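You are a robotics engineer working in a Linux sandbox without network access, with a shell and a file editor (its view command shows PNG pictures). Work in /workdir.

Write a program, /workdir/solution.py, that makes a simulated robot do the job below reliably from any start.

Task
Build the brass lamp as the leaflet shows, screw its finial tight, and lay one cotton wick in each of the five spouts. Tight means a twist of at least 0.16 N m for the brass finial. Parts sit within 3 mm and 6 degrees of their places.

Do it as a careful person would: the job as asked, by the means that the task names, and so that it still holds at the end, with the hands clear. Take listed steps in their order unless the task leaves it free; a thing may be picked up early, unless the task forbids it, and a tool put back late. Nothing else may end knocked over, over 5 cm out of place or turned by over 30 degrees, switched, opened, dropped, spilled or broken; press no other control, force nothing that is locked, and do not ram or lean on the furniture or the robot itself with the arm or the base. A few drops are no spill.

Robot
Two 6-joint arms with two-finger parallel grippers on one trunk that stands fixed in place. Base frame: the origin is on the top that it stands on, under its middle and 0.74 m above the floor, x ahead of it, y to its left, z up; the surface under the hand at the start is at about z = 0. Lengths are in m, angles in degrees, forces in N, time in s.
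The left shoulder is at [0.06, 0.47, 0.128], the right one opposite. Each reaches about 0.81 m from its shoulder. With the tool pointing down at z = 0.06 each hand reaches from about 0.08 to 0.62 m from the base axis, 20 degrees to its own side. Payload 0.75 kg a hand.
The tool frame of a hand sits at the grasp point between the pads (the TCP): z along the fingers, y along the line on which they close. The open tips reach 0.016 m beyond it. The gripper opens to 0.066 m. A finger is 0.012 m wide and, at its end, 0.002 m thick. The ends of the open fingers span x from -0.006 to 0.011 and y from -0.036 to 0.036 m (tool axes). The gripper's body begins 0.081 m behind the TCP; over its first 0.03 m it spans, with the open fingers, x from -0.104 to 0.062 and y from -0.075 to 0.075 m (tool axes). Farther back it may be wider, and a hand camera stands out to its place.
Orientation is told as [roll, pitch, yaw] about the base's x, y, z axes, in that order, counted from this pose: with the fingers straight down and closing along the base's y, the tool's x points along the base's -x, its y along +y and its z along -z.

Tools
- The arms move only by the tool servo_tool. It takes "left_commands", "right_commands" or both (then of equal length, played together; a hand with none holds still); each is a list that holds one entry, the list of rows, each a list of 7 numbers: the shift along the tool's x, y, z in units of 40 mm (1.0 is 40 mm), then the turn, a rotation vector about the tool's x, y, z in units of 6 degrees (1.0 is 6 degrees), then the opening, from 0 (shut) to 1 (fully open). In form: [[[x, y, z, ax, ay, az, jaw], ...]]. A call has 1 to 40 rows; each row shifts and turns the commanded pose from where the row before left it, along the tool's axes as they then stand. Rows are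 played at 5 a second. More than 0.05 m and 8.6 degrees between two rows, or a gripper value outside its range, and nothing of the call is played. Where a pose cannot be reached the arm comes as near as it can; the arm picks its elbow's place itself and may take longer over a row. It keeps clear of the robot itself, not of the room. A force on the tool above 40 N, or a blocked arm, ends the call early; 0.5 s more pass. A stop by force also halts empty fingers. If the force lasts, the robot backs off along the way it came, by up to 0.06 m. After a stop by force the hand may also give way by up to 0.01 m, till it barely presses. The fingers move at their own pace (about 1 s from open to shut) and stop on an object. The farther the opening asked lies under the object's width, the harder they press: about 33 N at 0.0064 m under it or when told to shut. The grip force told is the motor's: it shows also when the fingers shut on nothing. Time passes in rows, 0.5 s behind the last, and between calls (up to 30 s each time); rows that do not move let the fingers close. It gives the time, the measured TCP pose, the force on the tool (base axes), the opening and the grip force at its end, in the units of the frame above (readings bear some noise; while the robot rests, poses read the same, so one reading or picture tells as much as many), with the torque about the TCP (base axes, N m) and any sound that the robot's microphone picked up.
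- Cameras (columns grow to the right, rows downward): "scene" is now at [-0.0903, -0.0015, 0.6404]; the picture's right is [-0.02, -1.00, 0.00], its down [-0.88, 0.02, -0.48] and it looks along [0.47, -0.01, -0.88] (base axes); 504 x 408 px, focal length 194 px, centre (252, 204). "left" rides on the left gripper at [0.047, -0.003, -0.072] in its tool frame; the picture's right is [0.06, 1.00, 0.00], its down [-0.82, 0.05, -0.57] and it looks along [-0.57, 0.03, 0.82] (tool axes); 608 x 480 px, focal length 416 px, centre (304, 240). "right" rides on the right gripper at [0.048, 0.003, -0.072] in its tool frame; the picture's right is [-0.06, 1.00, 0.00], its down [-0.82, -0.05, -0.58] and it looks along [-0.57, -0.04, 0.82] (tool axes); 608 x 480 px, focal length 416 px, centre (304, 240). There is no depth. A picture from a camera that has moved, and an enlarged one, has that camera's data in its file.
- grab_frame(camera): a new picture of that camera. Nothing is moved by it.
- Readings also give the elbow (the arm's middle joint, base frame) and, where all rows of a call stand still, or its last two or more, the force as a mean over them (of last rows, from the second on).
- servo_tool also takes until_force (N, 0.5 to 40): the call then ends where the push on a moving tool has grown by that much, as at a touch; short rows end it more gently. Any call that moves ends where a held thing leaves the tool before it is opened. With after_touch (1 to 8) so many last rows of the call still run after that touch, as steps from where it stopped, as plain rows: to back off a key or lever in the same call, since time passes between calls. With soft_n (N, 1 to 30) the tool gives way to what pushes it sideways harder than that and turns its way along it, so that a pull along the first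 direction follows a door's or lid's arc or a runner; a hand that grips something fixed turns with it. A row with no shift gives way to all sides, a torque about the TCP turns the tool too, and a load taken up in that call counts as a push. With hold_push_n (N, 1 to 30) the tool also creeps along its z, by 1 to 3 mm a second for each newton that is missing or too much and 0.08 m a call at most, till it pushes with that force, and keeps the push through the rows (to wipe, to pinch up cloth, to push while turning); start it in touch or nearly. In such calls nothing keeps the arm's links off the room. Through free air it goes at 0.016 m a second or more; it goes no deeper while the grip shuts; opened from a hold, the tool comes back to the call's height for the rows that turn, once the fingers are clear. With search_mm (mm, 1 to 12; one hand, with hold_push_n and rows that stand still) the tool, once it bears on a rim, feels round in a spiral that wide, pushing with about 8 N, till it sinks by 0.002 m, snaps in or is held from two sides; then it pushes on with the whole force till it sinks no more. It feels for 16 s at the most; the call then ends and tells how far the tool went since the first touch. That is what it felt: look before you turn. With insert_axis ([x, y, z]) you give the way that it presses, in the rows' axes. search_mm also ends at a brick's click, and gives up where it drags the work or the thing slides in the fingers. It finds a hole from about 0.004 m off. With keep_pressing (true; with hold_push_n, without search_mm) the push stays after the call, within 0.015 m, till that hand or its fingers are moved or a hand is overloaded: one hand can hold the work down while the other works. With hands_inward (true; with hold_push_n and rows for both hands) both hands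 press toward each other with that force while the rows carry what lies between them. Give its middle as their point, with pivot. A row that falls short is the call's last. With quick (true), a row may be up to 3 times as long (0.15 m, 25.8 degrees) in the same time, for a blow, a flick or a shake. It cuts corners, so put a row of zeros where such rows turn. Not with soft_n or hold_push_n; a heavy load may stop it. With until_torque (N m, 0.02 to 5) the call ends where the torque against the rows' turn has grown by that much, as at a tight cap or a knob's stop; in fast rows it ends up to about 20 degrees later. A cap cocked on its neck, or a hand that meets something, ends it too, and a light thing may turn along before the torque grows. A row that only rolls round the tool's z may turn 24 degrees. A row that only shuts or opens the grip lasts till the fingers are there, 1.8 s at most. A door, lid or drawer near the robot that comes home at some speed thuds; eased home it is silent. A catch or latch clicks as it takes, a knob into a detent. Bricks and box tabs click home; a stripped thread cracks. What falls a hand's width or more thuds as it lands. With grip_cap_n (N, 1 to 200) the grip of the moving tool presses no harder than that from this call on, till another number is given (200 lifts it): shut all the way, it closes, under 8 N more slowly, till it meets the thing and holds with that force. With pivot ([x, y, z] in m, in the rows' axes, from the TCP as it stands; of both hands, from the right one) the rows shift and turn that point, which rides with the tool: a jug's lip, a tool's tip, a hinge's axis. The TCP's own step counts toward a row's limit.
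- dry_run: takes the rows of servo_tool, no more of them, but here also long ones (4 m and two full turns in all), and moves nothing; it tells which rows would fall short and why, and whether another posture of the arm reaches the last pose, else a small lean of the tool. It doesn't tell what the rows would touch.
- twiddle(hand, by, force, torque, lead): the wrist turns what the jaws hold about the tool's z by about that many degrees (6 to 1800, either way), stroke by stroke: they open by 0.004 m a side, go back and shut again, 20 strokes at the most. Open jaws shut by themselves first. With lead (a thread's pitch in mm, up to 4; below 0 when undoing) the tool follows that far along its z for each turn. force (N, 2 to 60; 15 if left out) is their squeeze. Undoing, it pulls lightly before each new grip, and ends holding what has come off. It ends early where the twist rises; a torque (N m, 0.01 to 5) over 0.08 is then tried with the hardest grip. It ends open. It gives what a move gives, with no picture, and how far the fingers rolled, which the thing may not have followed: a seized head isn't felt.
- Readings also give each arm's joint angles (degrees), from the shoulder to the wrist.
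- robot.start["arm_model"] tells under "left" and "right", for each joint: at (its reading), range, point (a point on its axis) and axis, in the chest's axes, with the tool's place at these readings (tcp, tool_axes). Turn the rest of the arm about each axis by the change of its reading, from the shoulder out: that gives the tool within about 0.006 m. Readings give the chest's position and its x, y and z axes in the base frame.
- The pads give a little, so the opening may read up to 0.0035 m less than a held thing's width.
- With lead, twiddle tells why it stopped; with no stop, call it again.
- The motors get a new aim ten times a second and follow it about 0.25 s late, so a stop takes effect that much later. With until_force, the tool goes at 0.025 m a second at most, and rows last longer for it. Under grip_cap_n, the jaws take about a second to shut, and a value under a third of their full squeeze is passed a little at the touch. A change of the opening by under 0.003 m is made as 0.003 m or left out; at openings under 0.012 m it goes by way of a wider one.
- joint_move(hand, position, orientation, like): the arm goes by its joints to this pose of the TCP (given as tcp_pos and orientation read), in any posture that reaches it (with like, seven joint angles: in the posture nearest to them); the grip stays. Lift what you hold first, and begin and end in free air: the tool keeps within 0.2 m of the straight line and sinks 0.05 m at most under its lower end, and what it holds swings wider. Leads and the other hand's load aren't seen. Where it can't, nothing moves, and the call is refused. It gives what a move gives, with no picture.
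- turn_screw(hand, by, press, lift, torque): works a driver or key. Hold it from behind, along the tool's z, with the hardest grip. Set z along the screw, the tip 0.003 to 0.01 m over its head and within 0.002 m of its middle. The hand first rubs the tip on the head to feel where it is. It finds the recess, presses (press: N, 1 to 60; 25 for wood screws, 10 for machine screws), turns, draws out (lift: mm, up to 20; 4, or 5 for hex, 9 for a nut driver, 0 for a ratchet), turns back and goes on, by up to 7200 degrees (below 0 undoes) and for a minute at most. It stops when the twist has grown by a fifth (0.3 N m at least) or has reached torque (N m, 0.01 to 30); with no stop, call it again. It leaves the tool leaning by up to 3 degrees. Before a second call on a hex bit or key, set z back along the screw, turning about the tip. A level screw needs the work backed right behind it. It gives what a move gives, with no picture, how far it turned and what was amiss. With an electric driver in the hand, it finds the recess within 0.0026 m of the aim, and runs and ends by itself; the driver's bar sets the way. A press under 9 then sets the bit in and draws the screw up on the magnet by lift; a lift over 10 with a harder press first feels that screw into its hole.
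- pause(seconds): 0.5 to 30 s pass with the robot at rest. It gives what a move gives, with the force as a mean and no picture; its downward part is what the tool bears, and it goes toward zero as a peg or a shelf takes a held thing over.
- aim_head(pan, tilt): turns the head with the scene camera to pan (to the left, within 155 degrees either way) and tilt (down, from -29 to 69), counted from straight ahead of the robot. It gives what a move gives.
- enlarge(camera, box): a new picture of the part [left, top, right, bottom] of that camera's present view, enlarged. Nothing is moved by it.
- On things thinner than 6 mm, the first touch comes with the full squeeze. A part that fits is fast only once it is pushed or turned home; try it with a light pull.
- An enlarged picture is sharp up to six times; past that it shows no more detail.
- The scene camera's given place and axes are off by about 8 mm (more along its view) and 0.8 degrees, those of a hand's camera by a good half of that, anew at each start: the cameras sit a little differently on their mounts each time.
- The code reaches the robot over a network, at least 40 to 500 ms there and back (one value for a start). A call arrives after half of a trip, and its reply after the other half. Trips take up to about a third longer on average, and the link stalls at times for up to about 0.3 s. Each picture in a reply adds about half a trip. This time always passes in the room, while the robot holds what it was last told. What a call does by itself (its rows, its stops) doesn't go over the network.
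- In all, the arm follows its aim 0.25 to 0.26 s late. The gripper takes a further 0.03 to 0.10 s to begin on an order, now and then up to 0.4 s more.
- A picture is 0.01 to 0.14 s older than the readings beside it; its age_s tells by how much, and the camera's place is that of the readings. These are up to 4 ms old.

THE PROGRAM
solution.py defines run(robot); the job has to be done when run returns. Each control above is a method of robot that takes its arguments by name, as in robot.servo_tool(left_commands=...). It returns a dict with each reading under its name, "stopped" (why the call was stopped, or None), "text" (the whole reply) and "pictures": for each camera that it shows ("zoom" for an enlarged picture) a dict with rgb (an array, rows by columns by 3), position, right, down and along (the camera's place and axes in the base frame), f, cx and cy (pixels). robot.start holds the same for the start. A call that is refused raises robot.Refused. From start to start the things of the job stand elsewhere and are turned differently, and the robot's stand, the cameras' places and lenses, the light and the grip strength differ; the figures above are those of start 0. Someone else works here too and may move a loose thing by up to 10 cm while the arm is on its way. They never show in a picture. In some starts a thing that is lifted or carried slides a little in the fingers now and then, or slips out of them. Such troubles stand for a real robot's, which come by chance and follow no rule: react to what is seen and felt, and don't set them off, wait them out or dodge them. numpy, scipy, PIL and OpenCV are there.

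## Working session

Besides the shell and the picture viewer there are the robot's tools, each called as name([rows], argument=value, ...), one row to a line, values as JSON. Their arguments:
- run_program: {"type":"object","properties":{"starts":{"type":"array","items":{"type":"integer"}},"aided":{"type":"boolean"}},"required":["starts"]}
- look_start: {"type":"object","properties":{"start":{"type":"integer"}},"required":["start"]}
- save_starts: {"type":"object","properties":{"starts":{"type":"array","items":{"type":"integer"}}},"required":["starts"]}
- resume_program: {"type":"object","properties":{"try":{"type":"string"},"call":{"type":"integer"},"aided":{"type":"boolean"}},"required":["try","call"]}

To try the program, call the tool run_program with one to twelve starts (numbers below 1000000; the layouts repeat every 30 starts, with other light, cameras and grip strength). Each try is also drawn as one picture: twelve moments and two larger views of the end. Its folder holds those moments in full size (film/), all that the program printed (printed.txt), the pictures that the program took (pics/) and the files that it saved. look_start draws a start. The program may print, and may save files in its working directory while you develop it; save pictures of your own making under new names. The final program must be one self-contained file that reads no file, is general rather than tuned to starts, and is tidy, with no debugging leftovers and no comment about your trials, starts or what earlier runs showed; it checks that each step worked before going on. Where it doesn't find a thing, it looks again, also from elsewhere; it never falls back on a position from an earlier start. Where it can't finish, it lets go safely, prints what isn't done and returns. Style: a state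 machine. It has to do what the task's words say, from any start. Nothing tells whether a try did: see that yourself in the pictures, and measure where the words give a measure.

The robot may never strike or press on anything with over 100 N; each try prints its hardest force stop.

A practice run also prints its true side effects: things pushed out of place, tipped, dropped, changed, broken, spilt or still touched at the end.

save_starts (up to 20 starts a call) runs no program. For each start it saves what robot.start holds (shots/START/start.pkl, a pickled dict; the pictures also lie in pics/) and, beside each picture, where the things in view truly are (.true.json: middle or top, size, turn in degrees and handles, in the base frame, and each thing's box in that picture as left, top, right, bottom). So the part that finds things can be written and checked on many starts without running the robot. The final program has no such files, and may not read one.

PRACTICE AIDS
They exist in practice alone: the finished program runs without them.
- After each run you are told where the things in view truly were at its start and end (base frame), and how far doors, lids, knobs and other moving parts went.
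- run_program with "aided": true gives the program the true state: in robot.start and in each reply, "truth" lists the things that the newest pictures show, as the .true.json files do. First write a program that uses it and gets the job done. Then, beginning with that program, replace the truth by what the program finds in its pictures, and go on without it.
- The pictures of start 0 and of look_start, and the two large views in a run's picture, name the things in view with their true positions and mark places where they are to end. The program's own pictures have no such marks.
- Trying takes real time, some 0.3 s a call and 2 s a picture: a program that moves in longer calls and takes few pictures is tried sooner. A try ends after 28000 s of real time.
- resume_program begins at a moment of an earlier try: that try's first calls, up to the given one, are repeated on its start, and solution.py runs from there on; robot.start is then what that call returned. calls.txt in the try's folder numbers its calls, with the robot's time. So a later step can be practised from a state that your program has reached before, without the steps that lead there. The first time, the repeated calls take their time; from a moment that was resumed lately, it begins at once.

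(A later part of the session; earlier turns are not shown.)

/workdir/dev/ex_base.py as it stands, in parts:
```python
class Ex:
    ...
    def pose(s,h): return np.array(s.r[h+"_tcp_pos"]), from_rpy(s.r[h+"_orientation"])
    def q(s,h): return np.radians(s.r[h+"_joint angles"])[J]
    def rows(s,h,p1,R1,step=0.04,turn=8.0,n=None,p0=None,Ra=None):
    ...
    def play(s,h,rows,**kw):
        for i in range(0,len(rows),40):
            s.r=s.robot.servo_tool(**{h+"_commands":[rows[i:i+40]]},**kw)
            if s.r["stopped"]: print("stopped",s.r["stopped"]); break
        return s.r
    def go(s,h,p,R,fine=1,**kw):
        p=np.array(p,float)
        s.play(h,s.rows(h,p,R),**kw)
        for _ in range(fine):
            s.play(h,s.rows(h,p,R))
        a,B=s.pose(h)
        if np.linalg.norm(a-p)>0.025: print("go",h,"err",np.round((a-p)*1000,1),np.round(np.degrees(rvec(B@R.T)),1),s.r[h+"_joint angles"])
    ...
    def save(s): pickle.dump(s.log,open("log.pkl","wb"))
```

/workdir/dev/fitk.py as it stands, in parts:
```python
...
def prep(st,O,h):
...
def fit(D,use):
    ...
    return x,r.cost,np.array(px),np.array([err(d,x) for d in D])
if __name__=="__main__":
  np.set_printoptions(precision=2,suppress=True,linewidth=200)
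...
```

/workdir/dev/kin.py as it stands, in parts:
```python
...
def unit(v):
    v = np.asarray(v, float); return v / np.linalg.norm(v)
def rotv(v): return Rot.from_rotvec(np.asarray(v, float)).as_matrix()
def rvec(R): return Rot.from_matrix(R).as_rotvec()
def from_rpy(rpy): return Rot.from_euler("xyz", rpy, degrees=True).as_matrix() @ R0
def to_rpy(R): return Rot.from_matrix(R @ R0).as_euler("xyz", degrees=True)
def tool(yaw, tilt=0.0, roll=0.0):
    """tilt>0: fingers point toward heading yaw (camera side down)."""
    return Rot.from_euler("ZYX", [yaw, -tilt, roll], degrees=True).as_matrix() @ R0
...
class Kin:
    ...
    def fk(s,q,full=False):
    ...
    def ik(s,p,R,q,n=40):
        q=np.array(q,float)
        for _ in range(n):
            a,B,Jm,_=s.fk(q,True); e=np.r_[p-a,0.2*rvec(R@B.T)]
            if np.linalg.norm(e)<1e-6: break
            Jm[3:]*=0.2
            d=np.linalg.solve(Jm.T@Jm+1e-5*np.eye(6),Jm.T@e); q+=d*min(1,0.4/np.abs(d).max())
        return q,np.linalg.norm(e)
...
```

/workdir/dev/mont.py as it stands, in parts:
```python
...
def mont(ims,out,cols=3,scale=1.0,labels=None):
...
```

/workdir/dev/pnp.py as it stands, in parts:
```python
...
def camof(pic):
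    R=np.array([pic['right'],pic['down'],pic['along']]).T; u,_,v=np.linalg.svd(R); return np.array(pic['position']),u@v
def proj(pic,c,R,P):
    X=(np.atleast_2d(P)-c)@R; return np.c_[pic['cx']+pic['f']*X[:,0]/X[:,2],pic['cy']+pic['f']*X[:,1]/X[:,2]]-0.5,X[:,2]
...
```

```bash
cd /workdir/dev && cat > ex3.py <<'EOF'
def run(robot):
    e=Ex(robot); h="left"; np.set_printoptions(precision=1,suppress=True,linewidth=200)
    K=Kin(robot.start["arm_model"][h],np.array([0,0,0.128]))
    e.go("right",[0.27,-0.4,0.25],tool(20,0),0)
    C={}
    def rep(tag):
        p,R=e.pose(h); q=e.q(h); qc,_=K.ik(C["p"],C["R"],q); qm,_=K.ik(p,R,q)
        print(f"{tag:14s} meas-cmd",(p-C["p"])*1000,np.degrees(rvec(R@C["R"].T)),"dq",np.round(np.degrees(qm-qc),2).tolist(),"F",e.r[h+"_contact_force"],"t",e.r["time"])
    def jm(p,yaw,tilt):
        R=tool(yaw,tilt); e.r=robot.joint_move(hand=h,position=list(p),orientation=[float(x) for x in to_rpy(R)]); C.update(p=np.array(p),R=R); rep("jm")
    def mv(d,n=1,tag=None,**kw):
        p1=C["p"]+np.array(d)/1000; e.play(h,e.rows(h,p1,C["R"],n=n,p0=C["p"],Ra=C["R"]),**kw); C["p"]=p1; rep(tag or f"{d}/{n}")
    jm([0.25,0.15,0.25],-50,0)
    mv([0,0,0]); mv([0,0,0],4); mv([0,0,13]); mv([0,0,0],4); mv([0,0,5]); mv([0,0,5])
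    for i in range(2):
        mv([0,0,-50],2); mv([0,0,0],3); mv([0,0,50],2); mv([0,0,0],3)
    mv([0,0,-150],4); mv([0,0,0],3); mv([0,0,12]); mv([0,0,0],3); mv([0,0,138],4); mv([0,0,0],3)
    mv([0,0,-50],10); mv([0,0,50],10)
    mv([50,0,0],5); mv([-50,0,0],5); mv([0,50,0],5); mv([0,-50,0],5)
    for i in range(5): mv([0,0,-2])
    mv([0,0,-20],4,until_force=10); mv([0,0,0],2)
    jm([0.2,0.2,0.08],-60,30)
    mv([0,0,0]); mv([0,0,12]); mv([0,0,0],3); mv([0,0,30],3); mv([0,0,-30],3)
    r=e.play(h,e.rows(h,C["p"]-[0,0,0.09],C["R"],n=15,p0=C["p"],Ra=C["R"]),until_force=8); print(r["text"])
    C["p"]=e.pose(h)[0]; rep("touch"); mv([0,0,0],3); mv([0,0,5]); mv([0,0,5]); mv([0,0,30],3)
EOF
cat kin.py ex_base.py ex3.py > ../solution.py
```

```text
(no output)
```

run_program(starts=[11])

```text
start 11: the program ran to its end; ended at 58 s after 46 calls; force stops 0; side effects: none; picture: runs/008_start11/film.png
truly, at the start (base frame, m): brass lamp foot middle [0.377, 0.028, 0.12], turned 90.0 degrees; brass bell piece middle [0.396, 0.295, 0.028], turned -54.0 degrees; brass large collar middle [0.224, 0.175, 0.018], turned -62.0 degrees; brass vase piece middle [0.467, 0.162, 0.035], turned 175.0 degrees; brass small collar middle [0.26, 0.273, 0.018], turned 153.0 degrees; brass stem bead middle [0.326, 0.27, 0.022], turned -145.0 degrees; brass flared piece middle [0.342, 0.144, 0.025], turned -153.0 degrees; brass top sleeve middle [0.281, -0.021, 0.021], turned -129.0 degrees; brass oil dish middle [0.412, -0.168, 0.025], turned 21.0 degrees; brass finial middle [0.23, -0.018, 0.024], turned -73.0 degrees; red work board middle [0.352, 0.028, 0.01], turned -90.0 degrees; brass lamp leaflet middle [0.623, 0.005, 0.133], turned -91.0 degrees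; orange t-shirt middle [0.63, -0.401, 0.036], its own corners (two of the hem, then the upper outer ends) [[0.709, -0.397, 0.005], [0.637, -0.405, 0.005], [0.581, -0.303, 0.005], [0.685, -0.478, 0.005]], the middle of its top edge [0.546, -0.378, 0.009], 20% lying open
truly, at the end (base frame, m): brass lamp foot middle [0.377, 0.028, 0.12], turned 90.0 degrees; brass bell piece middle [0.396, 0.295, 0.028], turned -54.0 degrees; brass large collar middle [0.224, 0.175, 0.018], turned -62.0 degrees; brass vase piece middle [0.467, 0.162, 0.035], turned 175.0 degrees; brass stem bead middle [0.326, 0.27, 0.022], turned -145.0 degrees; brass flared piece middle [0.342, 0.144, 0.025], turned -153.0 degrees; brass top sleeve middle [0.281, -0.021, 0.021], turned -129.0 degrees; brass oil dish middle [0.412, -0.168, 0.025], turned 21.0 degrees; cotton wick middle [0.267, -0.182, 0.023], turned 0.0 degrees; cotton wick middle [0.267, -0.217, 0.023], turned 0.0 degrees; brass finial middle [0.23, -0.018, 0.024], turned -73.0 degrees; red work board middle [0.352, 0.028, 0.01], turned -90.0 degrees; shallow tiffin tin middle [0.237, -0.672, 0.023], turned 90.0 degrees; shallow tiffin tin middle [0.382, -0.672, 0.023], turned 90.0 degrees; orange t-shirt middle [0.63, -0.401, 0.036], its own corners (two of the hem, then the upper outer ends) [[0.709, -0.397, 0.005], [0.637, -0.405, 0.005], [0.581, -0.303, 0.005], [0.685, -0.478, 0.005]], the middle of its top edge [0.546, -0.378, 0.009], 20% lying open; laundry tub middle [0.633, -0.392, 0.035], turned -90.0 degrees
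         meas-cmd [-0.1  1.5 -7.1] [ 1.6  0.7 -0. ] dq [-0.11, 1.44, -0.23, 0.09, 0.5, -0.22] F [2.8, -6.8, 0.0] t 45.2
[0, 0, 0]/1    meas-cmd [-0.4  1.7 -7.3] [ 1.6  0.7 -0. ] dq [-0.06, 1.4, -0.15, 0.02, 0.45, -0.12] F [2.9, -6.6, -0.1] t 46.0
[0, 0, 12]/1   meas-cmd [ -2.3   5.3 -12.5] [1.9 0.9 0.1] dq [-0.0, 1.43, 0.89, -0.2, -0.21, 0.25] F [0.6, -1.7, -6.9] t 46.8
[0, 0, 0]/3    meas-cmd [ -2.1   5.2 -12.1] [1.9 0.9 0.1] dq [-0.04, 1.41, 0.82, -0.15, -0.11, 0.17] F [-0.4, -0.3, -5.5] t 48.0
[0, 0, 30]/3   meas-cmd [ -1.9   4.1 -11.6] [ 1.9  0.9 -0. ] dq [0.0, 1.29, 0.74, -0.04, 0.08, 0.01] F [0.2, -1.0, -4.8] t 49.2
[0, 0, -30]/3  meas-cmd [-0.3  0.6  2.2] [0.1 0.1 0. ] dq [-0.0, -0.41, -0.21, 0.12, 0.71, -0.13] F [0.3, -0.2, 3.2] t 50.4
stopped stopped in row 12 (left hand): the force on the tool changed by as much as was asked; the commanded pose now lies on the row's line, as far along as the tool got
time: 53.9
left_tcp_pos: [0.1999, 0.199, 0.0328]
left_orientation: [0.3, -30.3, -61.0]
left_contact_force: [0.2, -2.5, 0.5]
left_moment: [-0.1, -0.25, -0.12]
left_width: 0.0661
left_grip_force: 0.0
left_joint angles: [63.9, -9.5, 0.0, 149.0, -9.9, 10.5, 12.2]
left_elbow: [0.0641, 0.4612, 0.434]
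right_tcp_pos: [0.2687, -0.4002, 0.2468]
right_orientation: [0.6, -0.1, 20.0]
right_contact_force: [1.2, 0.2, 2.0]
right_moment: [-0.06, 0.17, -0.01]
right_width: 0.0661
right_grip_force: 0.0
right_joint angles: [17.9, -26.3, 0.0, 111.8, 0.7, 94.4, -2.1]
right_elbow: [-0.0158, -0.494, 0.4229]
left joints allow a turn about the tool's z of: [190.0, -160.0]
chest position: [-0.0002, -0.0, 0.128]
chest axes: [[1.0, 0.0, 0.0], [0.0, 1.0, 0.0], [0.0, 0.0, 1.0]]
head pan, tilt: [7.9, 54.3]
stopped in row 12 (left hand): the force on the tool changed by as much as was asked; the commanded pose now lies on the row's line, as far along as the tool got
touch          meas-cmd [0. 0. 0.] [-0.1 -0.4 -0.8] dq [-0.18, -0.06, 0.22, 1.03, -0.52, -2.02] F [0.2, -2.5, 0.5] t 53.9
[0, 0, 0]/3    meas-cmd [-0.9  1.8  0. ] [ 0.6  0.  -0.5] dq [-0.02, -0.27, 0.03, 0.84, 0.72, -1.37] F [1.7, -1.8, 0.5] t 55.0
[0, 0, 5]/1    meas-cmd [-2.6  4.8 -4.9] [ 1.5  0.4 -0.4] dq [0.09, 0.32, 0.34, 0.32, 0.84, -0.74] F [1.5, -1.6, -4.9] t 55.8
[0, 0, 5]/1    meas-cmd [-3.2  6.7 -7.4] [ 1.9  0.8 -0.1] dq [0.07, 0.57, 0.56, 0.06, 0.89, -0.14] F [-0.6, -0.5, -6.6] t 56.6
[0, 0, 30]/3   meas-cmd [-2.5  6.9 -8. ] [ 1.9  0.8 -0.2] dq [-0.18, 0.52, 0.68, 0.31, 0.79, -0.67] F [0.3, -1.7, -4.7] t 57.8
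```

```bash
cd /workdir; cat runs/008_start11/printed.txt | grep -v "^right\|^chest\|^head"
```

```text
jm             meas-cmd [  3.4  -3.3 -12.7] [2.1 1.2 0.5] dq [-0.19, 2.41, -0.58, 0.01, 0.61, 0.3] F [5.5, -7.6, 3.4] t 3.3
[0, 0, 0]/1    meas-cmd [  2.8  -2.7 -13.6] [2.1 1.2 0.5] dq [-0.16, 2.24, -0.19, 0.01, 0.39, 0.33] F [4.6, -7.7, 4.2] t 4.1
[0, 0, 0]/4    meas-cmd [  2.6  -2.6 -13.6] [2.1 1.2 0.4] dq [-0.14, 2.2, -0.14, 0.0, 0.38, 0.25] F [4.5, -7.2, 3.6] t 5.5
[0, 0, 13]/1   meas-cmd [  1.9  -1.3 -18.3] [2.3 1.3 0.3] dq [-0.11, 1.88, 1.17, -0.07, -0.41, 0.17] F [0.5, 0.0, -4.0] t 6.3
[0, 0, 0]/4    meas-cmd [  2.   -1.6 -17.5] [2.2 1.3 0.2] dq [-0.14, 1.88, 1.02, 0.01, -0.37, 0.05] F [0.3, -2.3, -4.1] t 7.7
[0, 0, 5]/1    meas-cmd [  1.3  -0.9 -17.6] [2.2 1.3 0.2] dq [-0.11, 1.63, 1.36, 0.01, -0.46, 0.08] F [-0.1, 0.4, -4.7] t 8.5
[0, 0, 5]/1    meas-cmd [  1.7  -1.5 -15.5] [1.9 1.1 0.2] dq [-0.09, 1.56, 1.03, -0.04, -0.36, 0.1] F [-0.3, 1.2, -5.4] t 9.3
[0, 0, -50]/2  meas-cmd [  1.5  -1.7 -12.4] [ 1.9  1.1 -0. ] dq [-0.04, 1.99, -0.1, -0.04, 0.35, -0.05] F [4.2, -9.2, 2.9] t 10.3
[0, 0, 0]/3    meas-cmd [  1.4  -1.4 -12.9] [ 1.9  1.  -0. ] dq [-0.04, 1.87, 0.15, -0.06, 0.12, -0.05] F [3.7, -6.6, 3.0] t 11.5
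[0, 0, 50]/2   meas-cmd [  1.7  -0.5 -13.5] [ 1.5  0.9 -0.1] dq [-0.17, 1.08, 1.25, -0.03, -0.61, -0.28] F [-2.0, 1.7, -4.3] t 12.5
[0, 0, 0]/3    meas-cmd [  1.7  -0.3 -12.1] [ 1.4  0.8 -0. ] dq [-0.18, 1.01, 1.07, -0.04, -0.45, -0.19] F [-1.9, 3.2, -3.8] t 13.7
[0, 0, -50]/2  meas-cmd [  2.1  -1.2 -11.4] [ 1.7  1.1 -0.1] dq [-0.19, 1.81, -0.08, 0.02, 0.29, -0.3] F [4.5, -7.0, 2.8] t 14.6
[0, 0, 0]/3    meas-cmd [  2.   -1.4 -13.1] [ 1.7  1.1 -0.1] dq [-0.16, 1.85, 0.2, 0.02, -0.03, -0.27] F [5.1, -6.6, 3.3] t 15.8
[0, 0, 50]/2   meas-cmd [  1.5  -0.5 -11. ] [ 1.3  0.8 -0. ] dq [-0.18, 0.98, 0.9, 0.04, -0.37, -0.18] F [-1.2, 4.4, -4.4] t 16.8
[0, 0, 0]/3    meas-cmd [  1.6  -0.4 -10. ] [ 1.2  0.7 -0.1] dq [-0.19, 0.93, 0.77, 0.02, -0.28, -0.29] F [-1.7, 3.3, -4.9] t 18.0
[0, 0, -150]/4 meas-cmd [0.1 1.2 2.7] [ 0.1  0.1 -0.1] dq [-0.12, -0.28, -0.18, 0.02, 0.56, -0.22] F [-0.1, -0.3, 2.6] t 19.4
[0, 0, 0]/3    meas-cmd [-0.3  1.6  1. ] [ 0.2  0.1 -0.1] dq [-0.1, -0.21, 0.07, 0.03, 0.33, -0.21] F [0.5, 0.1, 3.2] t 20.6
[0, 0, 12]/1   meas-cmd [-1.5  4.  -7.4] [ 1.   0.6 -0.1] dq [-0.11, 0.43, 0.94, -0.01, -0.15, -0.21] F [-2.0, 4.9, -2.7] t 21.4
[0, 0, 0]/3    meas-cmd [-1.4  3.7 -6.9] [ 1.   0.6 -0.1] dq [-0.1, 0.45, 0.8, -0.01, -0.04, -0.2] F [-1.4, 4.1, -2.0] t 22.6
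[0, 0, 138]/4  meas-cmd [  1.   -3.4 -12. ] [ 1.6  0.9 -0.1] dq [0.14, 1.62, 0.28, -0.0, -0.07, 0.03] F [-1.4, 2.4, -4.1] t 24.0
[0, 0, 0]/3    meas-cmd [  0.6  -3.4 -10.4] [ 1.5  0.9 -0.1] dq [0.2, 1.55, 0.05, -0.02, 0.12, 0.09] F [-0.8, 3.2, -4.7] t 25.2
[0, 0, -50]/10 meas-cmd [  1.   -2.4 -12.7] [ 1.9  1.2 -0.1] dq [0.03, 2.05, -0.12, 0.06, 0.29, -0.08] F [5.0, -7.5, 3.0] t 27.8
[0, 0, 50]/10  meas-cmd [  0.7  -1.4 -11.8] [ 1.5  0.9 -0. ] dq [0.03, 1.18, 0.8, -0.02, -0.25, 0.02] F [-1.7, 2.7, -4.5] t 30.4
[50, 0, 0]/5   meas-cmd [-2.6  0.4 -5.4] [ 0.5  0.4 -0.1] dq [0.24, -0.1, 1.18, 0.04, -0.39, 0.15] F [-5.1, 6.9, -6.7] t 32.0
[-50, 0, 0]/5  meas-cmd [  2.9  -3.8 -13.2] [ 1.9  1.2 -0.1] dq [-0.11, 2.13, -0.14, 0.05, 0.23, -0.21] F [5.1, -9.1, 4.8] t 33.6
[0, 50, 0]/5   meas-cmd [  1.2  -4.3 -10.4] [ 1.7  1.1 -0.1] dq [0.27, 1.91, -0.12, -0.02, 0.23, 0.16] F [4.8, -7.5, 4.5] t 35.1
[0, -50, 0]/5  meas-cmd [-0.9  2.1 -4.9] [ 0.5  0.3 -0.1] dq [-0.04, -0.18, 1.18, -0.0, -0.39, -0.15] F [-3.7, 6.6, -5.7] t 36.7
[0, 0, -2]/1   meas-cmd [-0.3  1.4 -3.1] [ 0.5  0.3 -0.1] dq [-0.07, 0.06, 0.53, -0.0, 0.02, -0.17] F [-2.3, 3.8, -1.4] t 37.5
[0, 0, -2]/1   meas-cmd [ 0.1  0.5 -1.3] [ 0.2  0.2 -0.1] dq [-0.08, 0.09, 0.14, 0.05, 0.07, -0.17] F [0.6, 0.7, 2.8] t 38.3
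[0, 0, -2]/1   meas-cmd [ 0.2  0.5 -1.9] [ 0.4  0.2 -0.1] dq [-0.05, 0.17, 0.16, -0.04, 0.09, -0.15] F [1.3, -1.7, 4.2] t 39.1
[0, 0, -2]/1   meas-cmd [ 0.4 -0.  -1.1] [ 0.4  0.2 -0.1] dq [-0.03, 0.3, -0.16, -0.04, 0.27, -0.14] F [1.0, -1.4, 4.3] t 39.9
[0, 0, -2]/1   meas-cmd [ 0.4 -0.1 -1.3] [ 0.4  0.2 -0.1] dq [-0.03, 0.31, -0.14, -0.04, 0.24, -0.13] F [1.4, -2.0, 4.2] t 40.7
[0, 0, -20]/4  meas-cmd [ 0.8 -0.8 -4.4] [ 0.7  0.4 -0.1] dq [-0.06, 0.72, -0.05, 0.03, 0.14, -0.16] F [3.0, -3.3, 4.5] t 42.1
[0, 0, 0]/2    meas-cmd [ 0.8 -0.9 -4.9] [ 0.7  0.4 -0.1] dq [-0.05, 0.73, 0.03, 0.03, 0.05, -0.15] F [1.4, -3.0, 3.1] t 43.1
jm             meas-cmd [-0.1  1.5 -7.1] [ 1.6  0.7 -0. ] dq [-0.11, 1.44, -0.23, 0.09, 0.5, -0.22] F [2.8, -6.8, 0.0] t 45.2
[0, 0, 0]/1    meas-cmd [-0.4  1.7 -7.3] [ 1.6  0.7 -0. ] dq [-0.06, 1.4, -0.15, 0.02, 0.45, -0.12] F [2.9, -6.6, -0.1] t 46.0
[0, 0, 12]/1   meas-cmd [ -2.3   5.3 -12.5] [1.9 0.9 0.1] dq [-0.0, 1.43, 0.89, -0.2, -0.21, 0.25] F [0.6, -1.7, -6.9] t 46.8
[0, 0, 0]/3    meas-cmd [ -2.1   5.2 -12.1] [1.9 0.9 0.1] dq [-0.04, 1.41, 0.82, -0.15, -0.11, 0.17] F [-0.4, -0.3, -5.5] t 48.0
[0, 0, 30]/3   meas-cmd [ -1.9   4.1 -11.6] [ 1.9  0.9 -0. ] dq [0.0, 1.29, 0.74, -0.04, 0.08, 0.01] F [0.2, -1.0, -4.8] t 49.2
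[0, 0, -30]/3  meas-cmd [-0.3  0.6  2.2] [0.1 0.1 0. ] dq [-0.0, -0.41, -0.21, 0.12, 0.71, -0.13] F [0.3, -0.2, 3.2] t 50.4
stopped stopped in row 12 (left hand): the force on the tool changed by as much as was asked; the commanded pose now lies on the row's line, as far along as the tool got
time: 53.9
left_tcp_pos: [0.1999, 0.199, 0.0328]
left_orientation: [0.3, -30.3, -61.0]
left_contact_force: [0.2, -2.5, 0.5]
left_moment: [-0.1, -0.25, -0.12]
left_width: 0.0661
left_grip_force: 0.0
left_joint angles: [63.9, -9.5, 0.0, 149.0, -9.9, 10.5, 12.2]
left_elbow: [0.0641, 0.4612, 0.434]
left joints allow a turn about the tool's z of: [190.0, -160.0]
stopped in row 12 (left hand): the force on the tool changed by as much as was asked; the commanded pose now lies on the row's line, as far along as the tool got
touch          meas-cmd [0. 0. 0.] [-0.1 -0.4 -0.8] dq [-0.18, -0.06, 0.22, 1.03, -0.52, -2.02] F [0.2, -2.5, 0.5] t 53.9
[0, 0, 0]/3    meas-cmd [-0.9  1.8  0. ] [ 0.6  0.  -0.5] dq [-0.02, -0.27, 0.03, 0.84, 0.72, -1.37] F [1.7, -1.8, 0.5] t 55.0
[0, 0, 5]/1    meas-cmd [-2.6  4.8 -4.9] [ 1.5  0.4 -0.4] dq [0.09, 0.32, 0.34, 0.32, 0.84, -0.74] F [1.5, -1.6, -4.9] t 55.8
[0, 0, 5]/1    meas-cmd [-3.2  6.7 -7.4] [ 1.9  0.8 -0.1] dq [0.07, 0.57, 0.56, 0.06, 0.89, -0.14] F [-0.6, -0.5, -6.6] t 56.6
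[0, 0, 30]/3   meas-cmd [-2.5  6.9 -8. ] [ 1.9  0.8 -0.2] dq [-0.18, 0.52, 0.68, 0.31, 0.79, -0.67] F [0.3, -1.7, -4.7] t 57.8
```

```bash
cd /workdir/dev; cat > t2.py <<'EOF'
from fitk import *
L=pickle.load(open('../runs/007_start0/log.pkl','rb'))
F=[l for l in L if l['tag']=='fingers']
print([(l['cam'],l['state'][l['cam']+'_width']) for l in F])
ims=[(255*(l['pic']['rgb']/255.)**0.6).astype(np.uint8) for l in (F[0],F[1],F[3],F[4],F[6],F[7])]
mont(ims,'../pics/a.png',3,0.8)
st=L[-1]['start']
for h in('left','right'):
    K=Kin(st['arm_model'][h],np.array([0,0,0.128])); E=[]
    for l in L[:-1]:
        s=l['state']; p,R=K.fk(np.radians(s[h+'_joint angles'])[J]); E.append(np.r_[(p-s[h+'_tcp_pos'])*1000,np.degrees(rvec(R@from_rpy(s[h+'_orientation']).T))])
    print(h,np.round(np.mean(E,0),2),np.round(np.std(E,0),2))
    M=[]
    for l in L[:-1]:
        if l['cam']==h:
            c,Rc=camof(l['pic']); s=l['state']; Rt=from_rpy(s[h+'_orientation']); M.append(np.r_[Rt.T@(c-s[h+'_tcp_pos'])*1000,np.degrees(rvec(Rt.T@Rc))])
    print(np.round(np.mean(M,0),2),np.round(np.std(M,0),2))
for run in ['007_start0','007_start11','007_start13']:
    st,O=pickle.load(open(f'pnp_{run}.pkl','rb'))
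    for h in('left','right'):
        D=prep(st,O,h); x,c,px,E=fit(D,['off','mount','base']); D=[d for d,p in zip(D,px) if p<2]; x,c,px,E=fit(D,['off','mount','base'])
        print(run,h,len(D),round(c),np.round(np.degrees(x['off']),2),np.round(x['mount'][:3]*1000,1),np.round(np.degrees(x['mount'][3:]),2),np.round(x['base'][:3]*1000,1),np.round(np.degrees(x['base'][3:]),2))
        pickle.dump(x,open(f'cal_{run}_{h}.pkl','wb'))
EOF
python3 t2.py
```

```text
[('left', 0.066), ('left', 0.04), ('left', 0.02), ('left', 0.0), ('right', 0.066), ('right', 0.04), ('right', 0.02), ('right', 0.0)]
left [-0.02 -0.12 -0.08 -0.01 -0.   -0.02] [0.2  0.21 0.25 0.04 0.05 0.05]
[ 47.62  -2.96 -71.42 -28.08 -26.43  83.7 ] [0.43 0.28 0.26 0.07 0.07 0.07]
right [-0.    0.02 -0.12  0.01  0.01 -0.  ] [0.14 0.16 0.23 0.04 0.05 0.05]
[ 47.84   3.15 -70.97 -26.89 -28.57  90.25] [0.51 0.55 0.38 0.07 0.08 0.1 ]
007_start0 left 39 74 [ 0.41 -0.28  0.5  -1.84 -1.25 -0.79] [ 8.4  0.2 -8. ] [0.36 0.04 0.86] [-3.  -3.   1.2] [ 0.15 -0.16 -0.04]
007_start0 right 29 65 [-0.94  0.07 -0.22  3.44 -0.8   0.95] [ 2.9 -2.3  0.1] [ 0.05  0.34 -0.2 ] [-3.1 -2.8  0.4] [ 0.06 -0.06 -0.09]
007_start11 left 40 76 [ 1.08 -0.41  0.28 -3.44  1.62  1.02] [-0.6 -4.3 -3. ] [-0.12 -0.2  -0.47] [ 6.5 -2.4  0.8] [ 0.41  0.01 -0.1 ]
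007_start11 right 41 71 [ 0.28 -0.37 -0.12 -1.21  1.17 -1.08] [ 0.7 -0.7  1.7] [ 0.2  -0.42 -1.02] [2.5 1.6 0.7] [-0.26  0.27  0.03]
007_start13 left 38 63 [ 0.7  -0.4   0.19 -2.16 -2.17  0.54] [ 4.1  1.2 -5.7] [0.04 0.14 0.08] [-6.7 -1.   0.8] [ 0.34 -0.06 -0.07]
007_start13 right 40 89 [ 0.66 -0.46 -0.22 -2.49 -1.02  0.36] [ 2.9 -1.1 -5.1] [-0.3  -0.18 -0.08] [-5.7  2.1 -0.1] [-0.17  0.3   0.07]
```

View /workdir/pics/a.png

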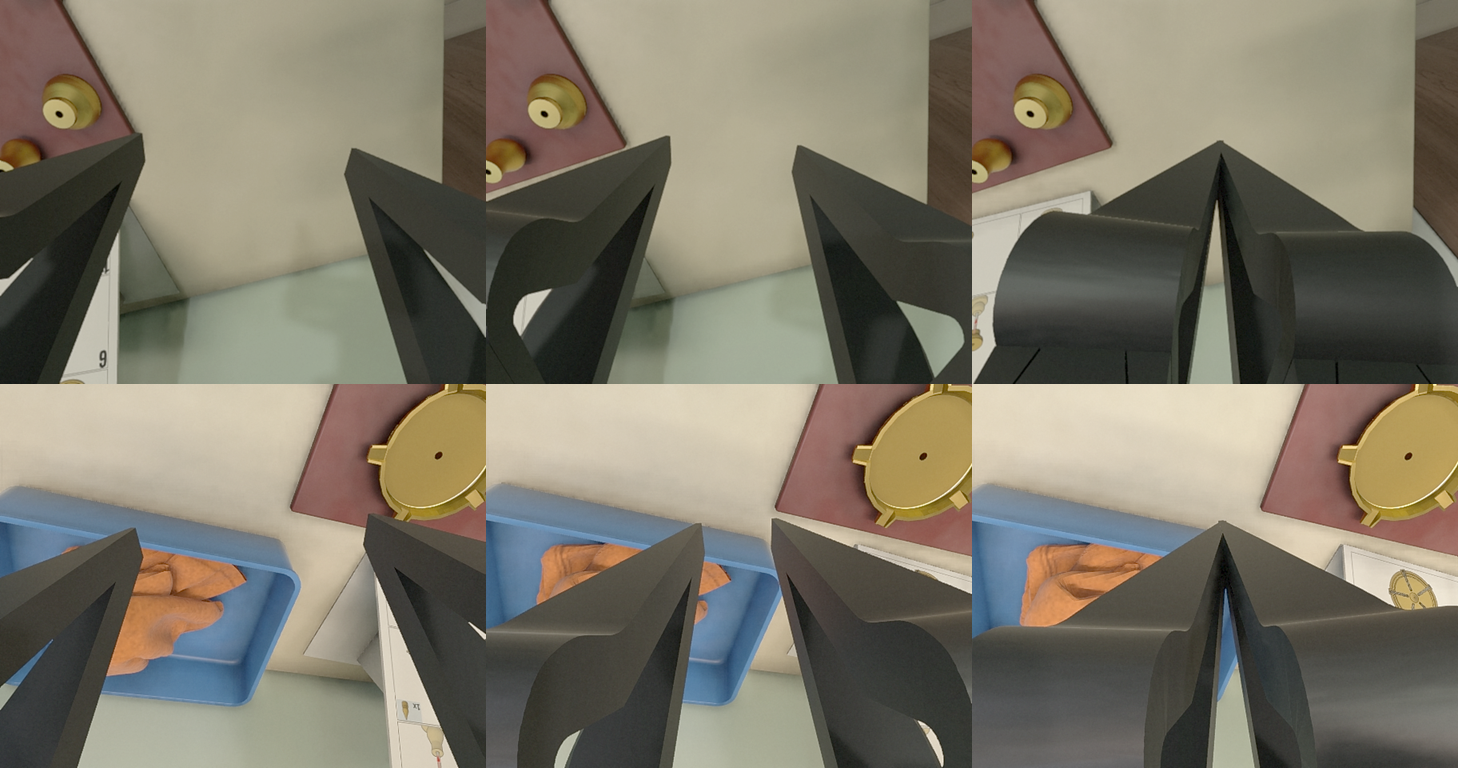

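```bash
cd /workdir/dev; cat > fing.py <<'EOF'
from fitk import *
np.set_printoptions(precision=2,suppress=True,linewidth=200)
def outline(rgb):
    g=cv2.GaussianBlur(rgb.astype(np.float32),(0,0),0.7); return g
def measure(g,u,n,rad):
    s=np.arange(-rad-2,rad+2.1,0.25); X=(u[:,None]+n[:,None]*s[None,:,None]).astype(np.float32)
    V=cv2.remap(g,X[...,0],X[...,1],cv2.INTER_LINEAR,borderValue=(np.nan,)*3).max(-1)
    D=np.nan_to_num((V[:,8:]-V[:,:-8])*(V[:,:-8]<70)); j=np.clip(D.argmax(1),4,D.shape[1]-5); I=np.arange(len(u))[:,None]; k=j[:,None]+np.arange(-4,5)
    w=np.clip(D[I,k]-0.5*D[I,j[:,None]],0,None)+1e-9; off=(w*s[k+4]).sum(1)/w.sum(1)
    return u+n*off[:,None],D[I[:,0],j]>20
cams=[]
for run in ['007_start0','007_start11','007_start13']:
    L=pickle.load(open(f'../runs/{run}/log.pkl','rb'))
    for h in('left','right'):
        x=pickle.load(open(f'cal_{run}_{h}.pkl','rb')); P=[]
        S=pickle.load(open(f'../shots/{run[9:]}/start.pkl','rb'))
        c,Rc=camof(S['pictures'][h]); Rt=from_rpy(S[h+'_orientation']); m=Rt.T@(c-S[h+'_tcp_pos']); M=Rt.T@Rc
        for l in L[:-1]:
            if l['cam']==h and (l['tag']=='fingers' or (l['tag']=='cal' and len(P)<9)) and l['state'][h+'_width']>0.01: P.append((l['pic'],l['state'][h+'_width'],outline(l['pic']['rgb'])))
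        cams.append(dict(m=m,M=M,x=x['mount'],P=P,name=run+h)); print(h,m*1000,np.degrees(rvec(M)))
V0=np.array([[0.0135,0.012,-0.02],[0.006,0.002,0.016],[0.006,0,0.016],[-0.005,0,0.016],[-0.0115,0,-0.02]])
def verts(V,w,sg): return (V+[0,w/2,0])*[1,sg,1]
def unpack(v):
    Vs={-1:V0+v[:15].reshape(5,3),1:V0+v[15:30].reshape(5,3)}; return Vs,v[30:].reshape(-1,6)
v=np.zeros(30+6*len(cams)); pri=np.r_[np.tile([0.003,0.003,1e-5]+[0.003]*9+[0.003,0.003,1e-5],2),np.tile([0.0012]*3+[0.004]*3,len(cams))]
def campose(C,d): return C['m']+C['x'][:3]+d[:3],rotv(C['x'][3:]+d[3:])@C['M']
for rad in(25,15,8,4,3):
    Vs,dd=unpack(v); obs=[]
    for ci,C in enumerate(cams):
        c,R=campose(C,dd[ci])
        for pic,w,g in C['P']:
            for sg in(-1,1):
                u,_=proj(pic,c,R,verts(Vs[sg],w,sg))
                for a,b,ts in((0,1,np.linspace(0.05,0.95,12)),(2,3,np.linspace(0.2,0.8,5)),(3,4,np.linspace(0.05,0.95,12)),(1,2,np.array([0.5]))):
                    if a==1 and rad>4: continue
                    t=unit(u[b]-u[a]); n=np.array([t[1],-t[0]])*-sg
                    E,ok=measure(g,u[a]+np.outer(ts,u[b]-u[a]),np.tile(n,(len(ts),1)),rad)
                    if ok.any(): obs.append((ci,pic,w,sg,a,b,E[ok]))
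    def res(v):
        Vs,dd=unpack(v); cp=[campose(C,d) for C,d in zip(cams,dd)]; out=[]
        for ci,pic,w,sg,a,b,E in obs:
            u,_=proj(pic,*cp[ci],verts(Vs[sg],w,sg)[[a,b]]); t=unit(u[1]-u[0]); out.append((E-u[0])@[t[1],-t[0]]/1.0)
        return np.concatenate(out+[v/pri])
    r=least_squares(res,v,loss='soft_l1',x_scale=pri,max_nfev=6); v=r.x; print(rad,np.median(np.abs(r.fun[:-len(v)])),len(r.fun))
Vs,dd=unpack(v); print(Vs[-1]*1000,Vs[1]*1000,sep='\n'); print(np.c_[dd[:,:3]*1000,np.degrees(dd[:,3:])])
EOF
time python3 fing.py
```

```text
left [ 47.99  -2.67 -71.39] [-28.16 -26.45  83.73]
right [ 48.39   2.57 -70.79] [-26.91 -28.61  90.3 ]
left [ 48.09  -3.06 -71.4 ] [-28.23 -26.42  83.54]
right [ 47.79   2.39 -70.79] [-26.99 -28.54  90.14]
left [ 47.2   -3.08 -71.4 ] [-28.08 -26.33  83.56]
right [ 46.68   2.64 -70.9 ] [-26.82 -28.5   90.15]
25 1.4048054488331074 2917
15 0.8420452193664877 3038
8 0.28379083226578183 3005
4 0.22444358550909105 2991
3 0.2020820034191364 2995
[[ 15.96  17.56 -20.  ]
 [  8.3    1.27  17.43]
 [  7.1    0.11  15.83]
 [ -1.38   0.19  16.07]
 [-13.54   3.48 -20.  ]]
[[ 15.87  17.66 -20.  ]
 [  8.58   0.54  17.2 ]
 [  7.96   0.1   16.01]
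 [ -1.25   0.04  15.92]
 [-13.79   3.43 -20.  ]]
[[-0.8  -1.43  0.17  0.35 -0.02 -1.5 ]
 [-1.41  0.44  0.2   0.   -0.02  0.39]
 [-0.6  -0.01 -0.25 -0.03  0.02 -0.03]
 [-0.57  0.93 -0.8  -0.16  0.04  1.12]
 [ 0.33 -0.31 -0.46  0.09 -0.12 -0.83]
 [ 0.52  0.47 -0.13 -0.07 -0.09  0.37]]
real	0m17.640s
user	0m18.730s
sys	0m0.758s
```

```bash
cd /workdir/dev; cat > prof.py <<'EOF'
from fitk import *
np.set_printoptions(precision=1,suppress=True,linewidth=200)
L=pickle.load(open('../runs/006_start0/log.pkl','rb')); st,_=pickle.load(open('pnp_007_start0.pkl','rb'))
KK={h:Kin(st['arm_model'][h],np.array([0,0,0.128])) for h in('left','right')}
CAL={h:pickle.load(open(f'cal_007_start0_{h}.pkl','rb')) for h in KK}
def cam(l):
    h=l['cam']; s=l['state']; q=np.radians(s[h+'_joint angles'])[J]; p,R,Jm,P=KK[h].fk(q,True); c0,Rc=camof(l['pic'])
    return pose(dict(q=q,P=P,A=Jm[3:].T,tau=np.zeros(6),c0=c0,Rc=Rc,Rt=from_rpy(s[h+'_orientation'])),CAL[h])
def rectify(l,origin,ex,ez,xr,zr,ppm):
    c,R=cam(l); xs=np.arange(xr[0],xr[1],1/ppm)+0.5/ppm; zs=np.arange(zr[1],zr[0],-1/ppm)-0.5/ppm
    P=origin+xs[None,:,None]*ex/1000+zs[:,None,None]*ez/1000
    u,_=proj(l['pic'],c,R,P.reshape(-1,3)); u=u.reshape(len(zs),len(xs),2).astype(np.float32)
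    im=cv2.remap((255*(l['pic']['rgb']/255.)**0.7).astype(np.uint8),u[...,0],u[...,1],cv2.INTER_CUBIC); ov=im.copy()
    step=5 if ppm>3 else 20
    for x in range(-200,200,step):
        k=int((x-xr[0])*ppm); cv2.line(ov,(k,0),(k,im.shape[0]),(0,255,255) if x%(2*step)==0 else (0,120,255),1)
        if x%(2*step)==0: cv2.putText(im,str(x),(k+1,10),0,0.35,(255,255,255)); cv2.putText(ov,str(x),(k+1,10),0,0.35,(255,255,255))
    for z in range(-200,300,step):
        k=int((zr[1]-z)*ppm); cv2.line(ov,(0,k),(im.shape[1],k),(0,255,255) if z%(2*step)==0 else (0,120,255),1)
        if z%(2*step)==0: cv2.putText(im,str(z),(1,k-1),0,0.35,(255,255,255)); cv2.putText(ov,str(z),(1,k-1),0,0.35,(255,255,255))
    return cv2.addWeighted(im,0.7,ov,0.3,0)
def side(i,name,xr,zr,ppm):
    t=[t for t in st['truth'] if name in t['name']][0]; o=np.array([*t['centre'][:2],0.012]); c,R=cam(L[i]); d=unit((o-c)*[1,1,0])
    return rectify(L[i],o,np.array([d[1],-d[0],0]),np.array([0,0,1.]),xr,zr,ppm)
if __name__=="__main__":
    ims=[side(i,n,(-30,30),(-10,50),8) for i,n in((19,'bell'),(21,'vase'),(23,'flared'),(25,'large'),(29,'bead'),(13,'sleeve'))]
    mont(ims,'../pics/a.png',3,1)
EOF
python3 prof.py
```

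```text
(no output)
```

View /workdir/pics/a.png

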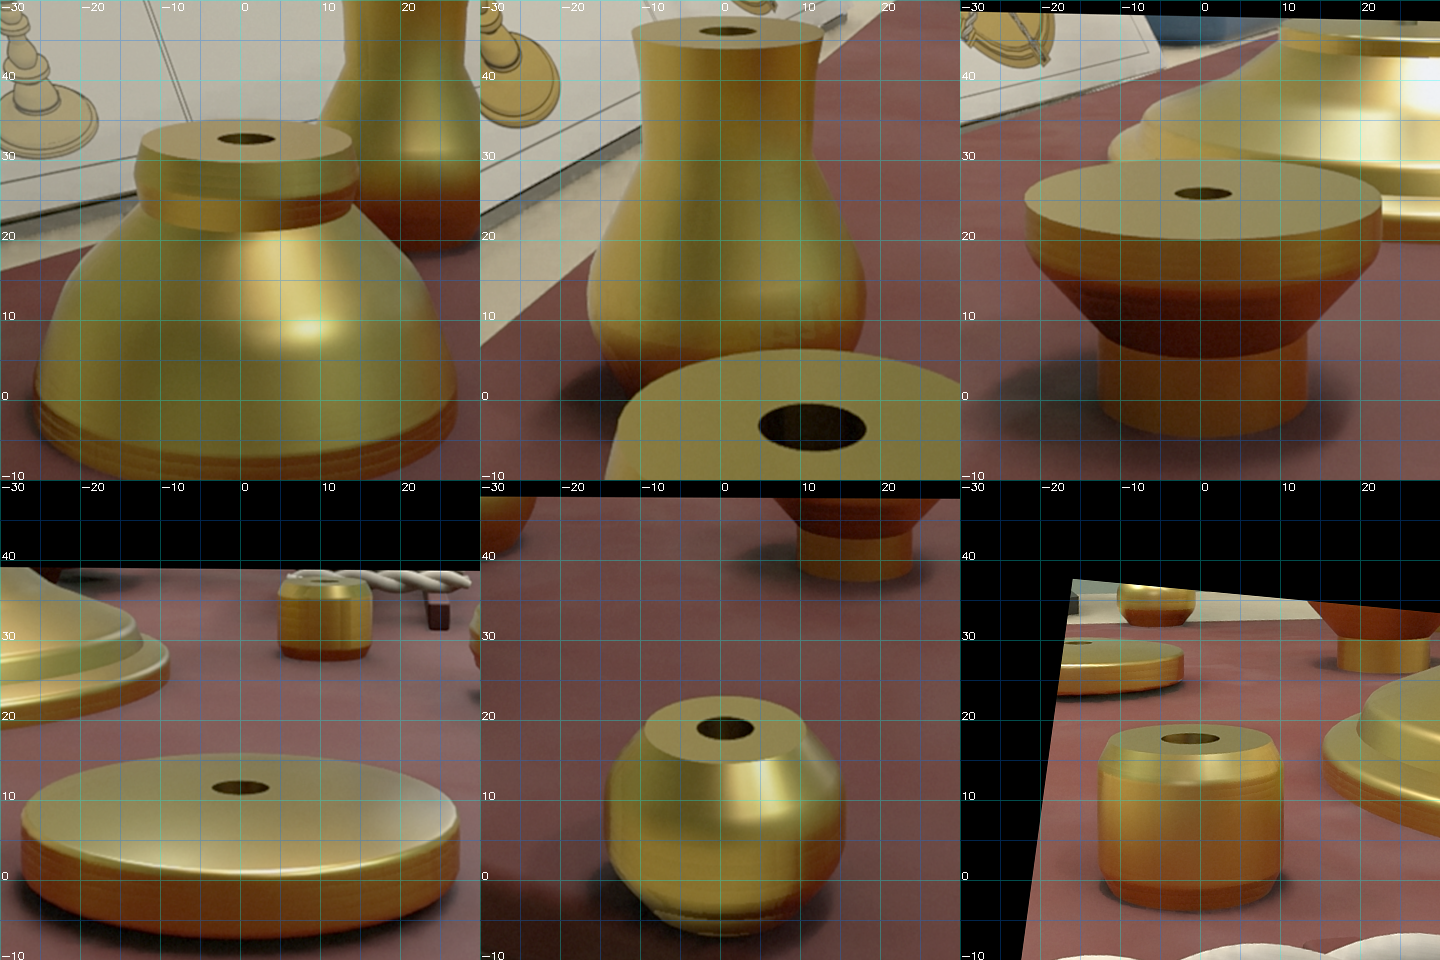

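```bash
cd /workdir/dev; cat > t3.py <<'EOF'
from prof import *
ims=[side(7,'foot',(-70,70),(-25,55),5),side(1,'foot',(-15,15),(192,222),14)]
o=np.array([0.255,-0.207,0.012])
ims.append(rectify(L[11],o+[0,0,0.025],np.array([0,-1.,0]),np.array([1.,0,0]),(-75,75),(-75,75),4.6))
ims.append(side(9,'dish',(-75,75),(-20,50),4.6))
t=np.radians(-174); ax=np.array([np.cos(t),np.sin(t),0]); o=np.array([0.081,0.006,0.024])
ims.append(rectify(L[15],o,np.array([1.,0,0]),np.array([0,1.,0]),(-25,25),(-40,40),7))
W=Image.new('RGB',(1480,1130)) if 0 else None
from PIL import Image
W=Image.new('RGB',(1480,1130))
for im,xy in zip(ims,((0,0),(700,0),(0,430),(700,430),(1125,0))): W.paste(Image.fromarray(im),xy)
W.paste(Image.fromarray(ims[3]),(700,700)); W.paste(Image.fromarray(ims[4]),(1125,0)); W.paste((0,0,0),(700,430,1125,700));W.paste((0,0,0),(1125,560,1480,700))
W.save('../pics/a.png')
EOF
python3 t3.py
```

```text
(no output)
```

View /workdir/pics/a.png

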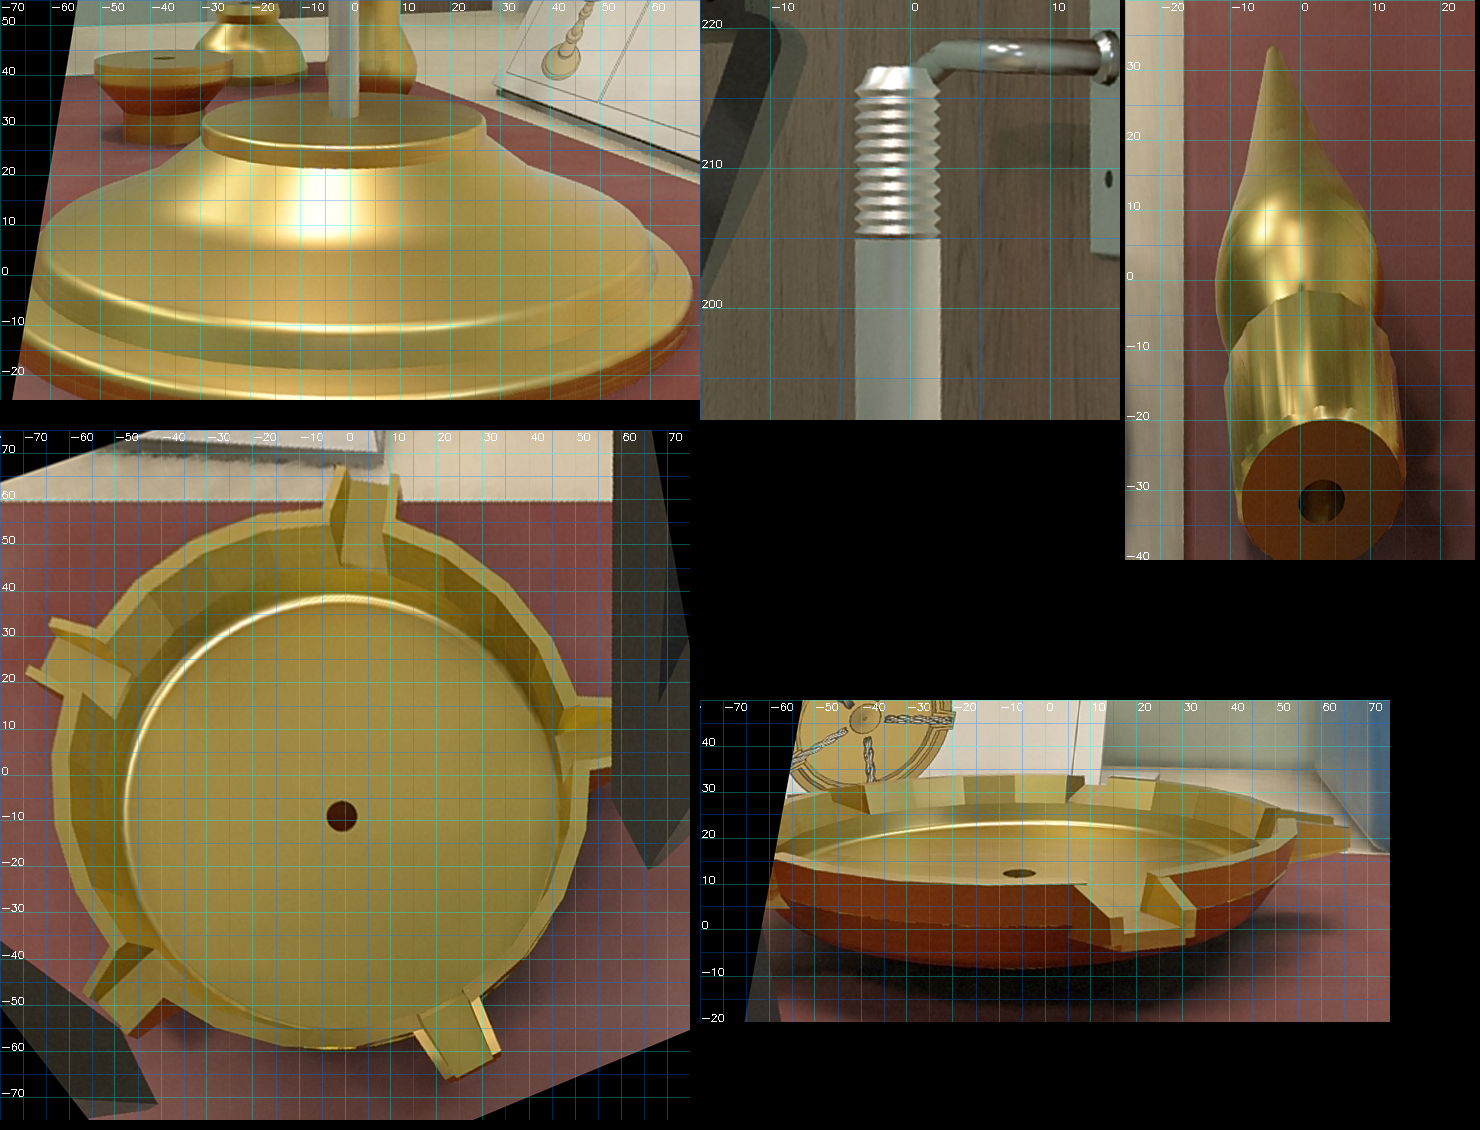

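```bash
cd /workdir/dev; cat > t4.py <<'EOF'
from prof import *
def truetool(l,h):
    s=l['state']; q=np.radians(s[h+'_joint angles'])[J]; p,R,Jm,P=KK[h].fk(q,True); x=dict(CAL[h]); x['mount']=np.zeros(6); Rt=from_rpy(s[h+'_orientation'])
    return pose(dict(q=q,P=P,A=Jm[3:].T,tau=np.zeros(6),c0=np.array(s[h+'_tcp_pos']),Rc=Rt,Rt=Rt),x)
ims=[]
p,R=truetool(L[4],'left'); ims.append(rectify(L[4],p,-R[:,0],-R[:,2],(-90,130),(-25,230),2.9))
p,R=truetool(L[5],'left'); ims.append(rectify(L[5],p,-R[:,1],-R[:,2],(-110,110),(-25,230),2.9))
ims=[(255*(i/255.)**0.8).astype(np.uint8) for i in ims]
mont(ims,'../pics/a.png',2,1)
EOF
python3 t4.py
```

```text
(no output)
```

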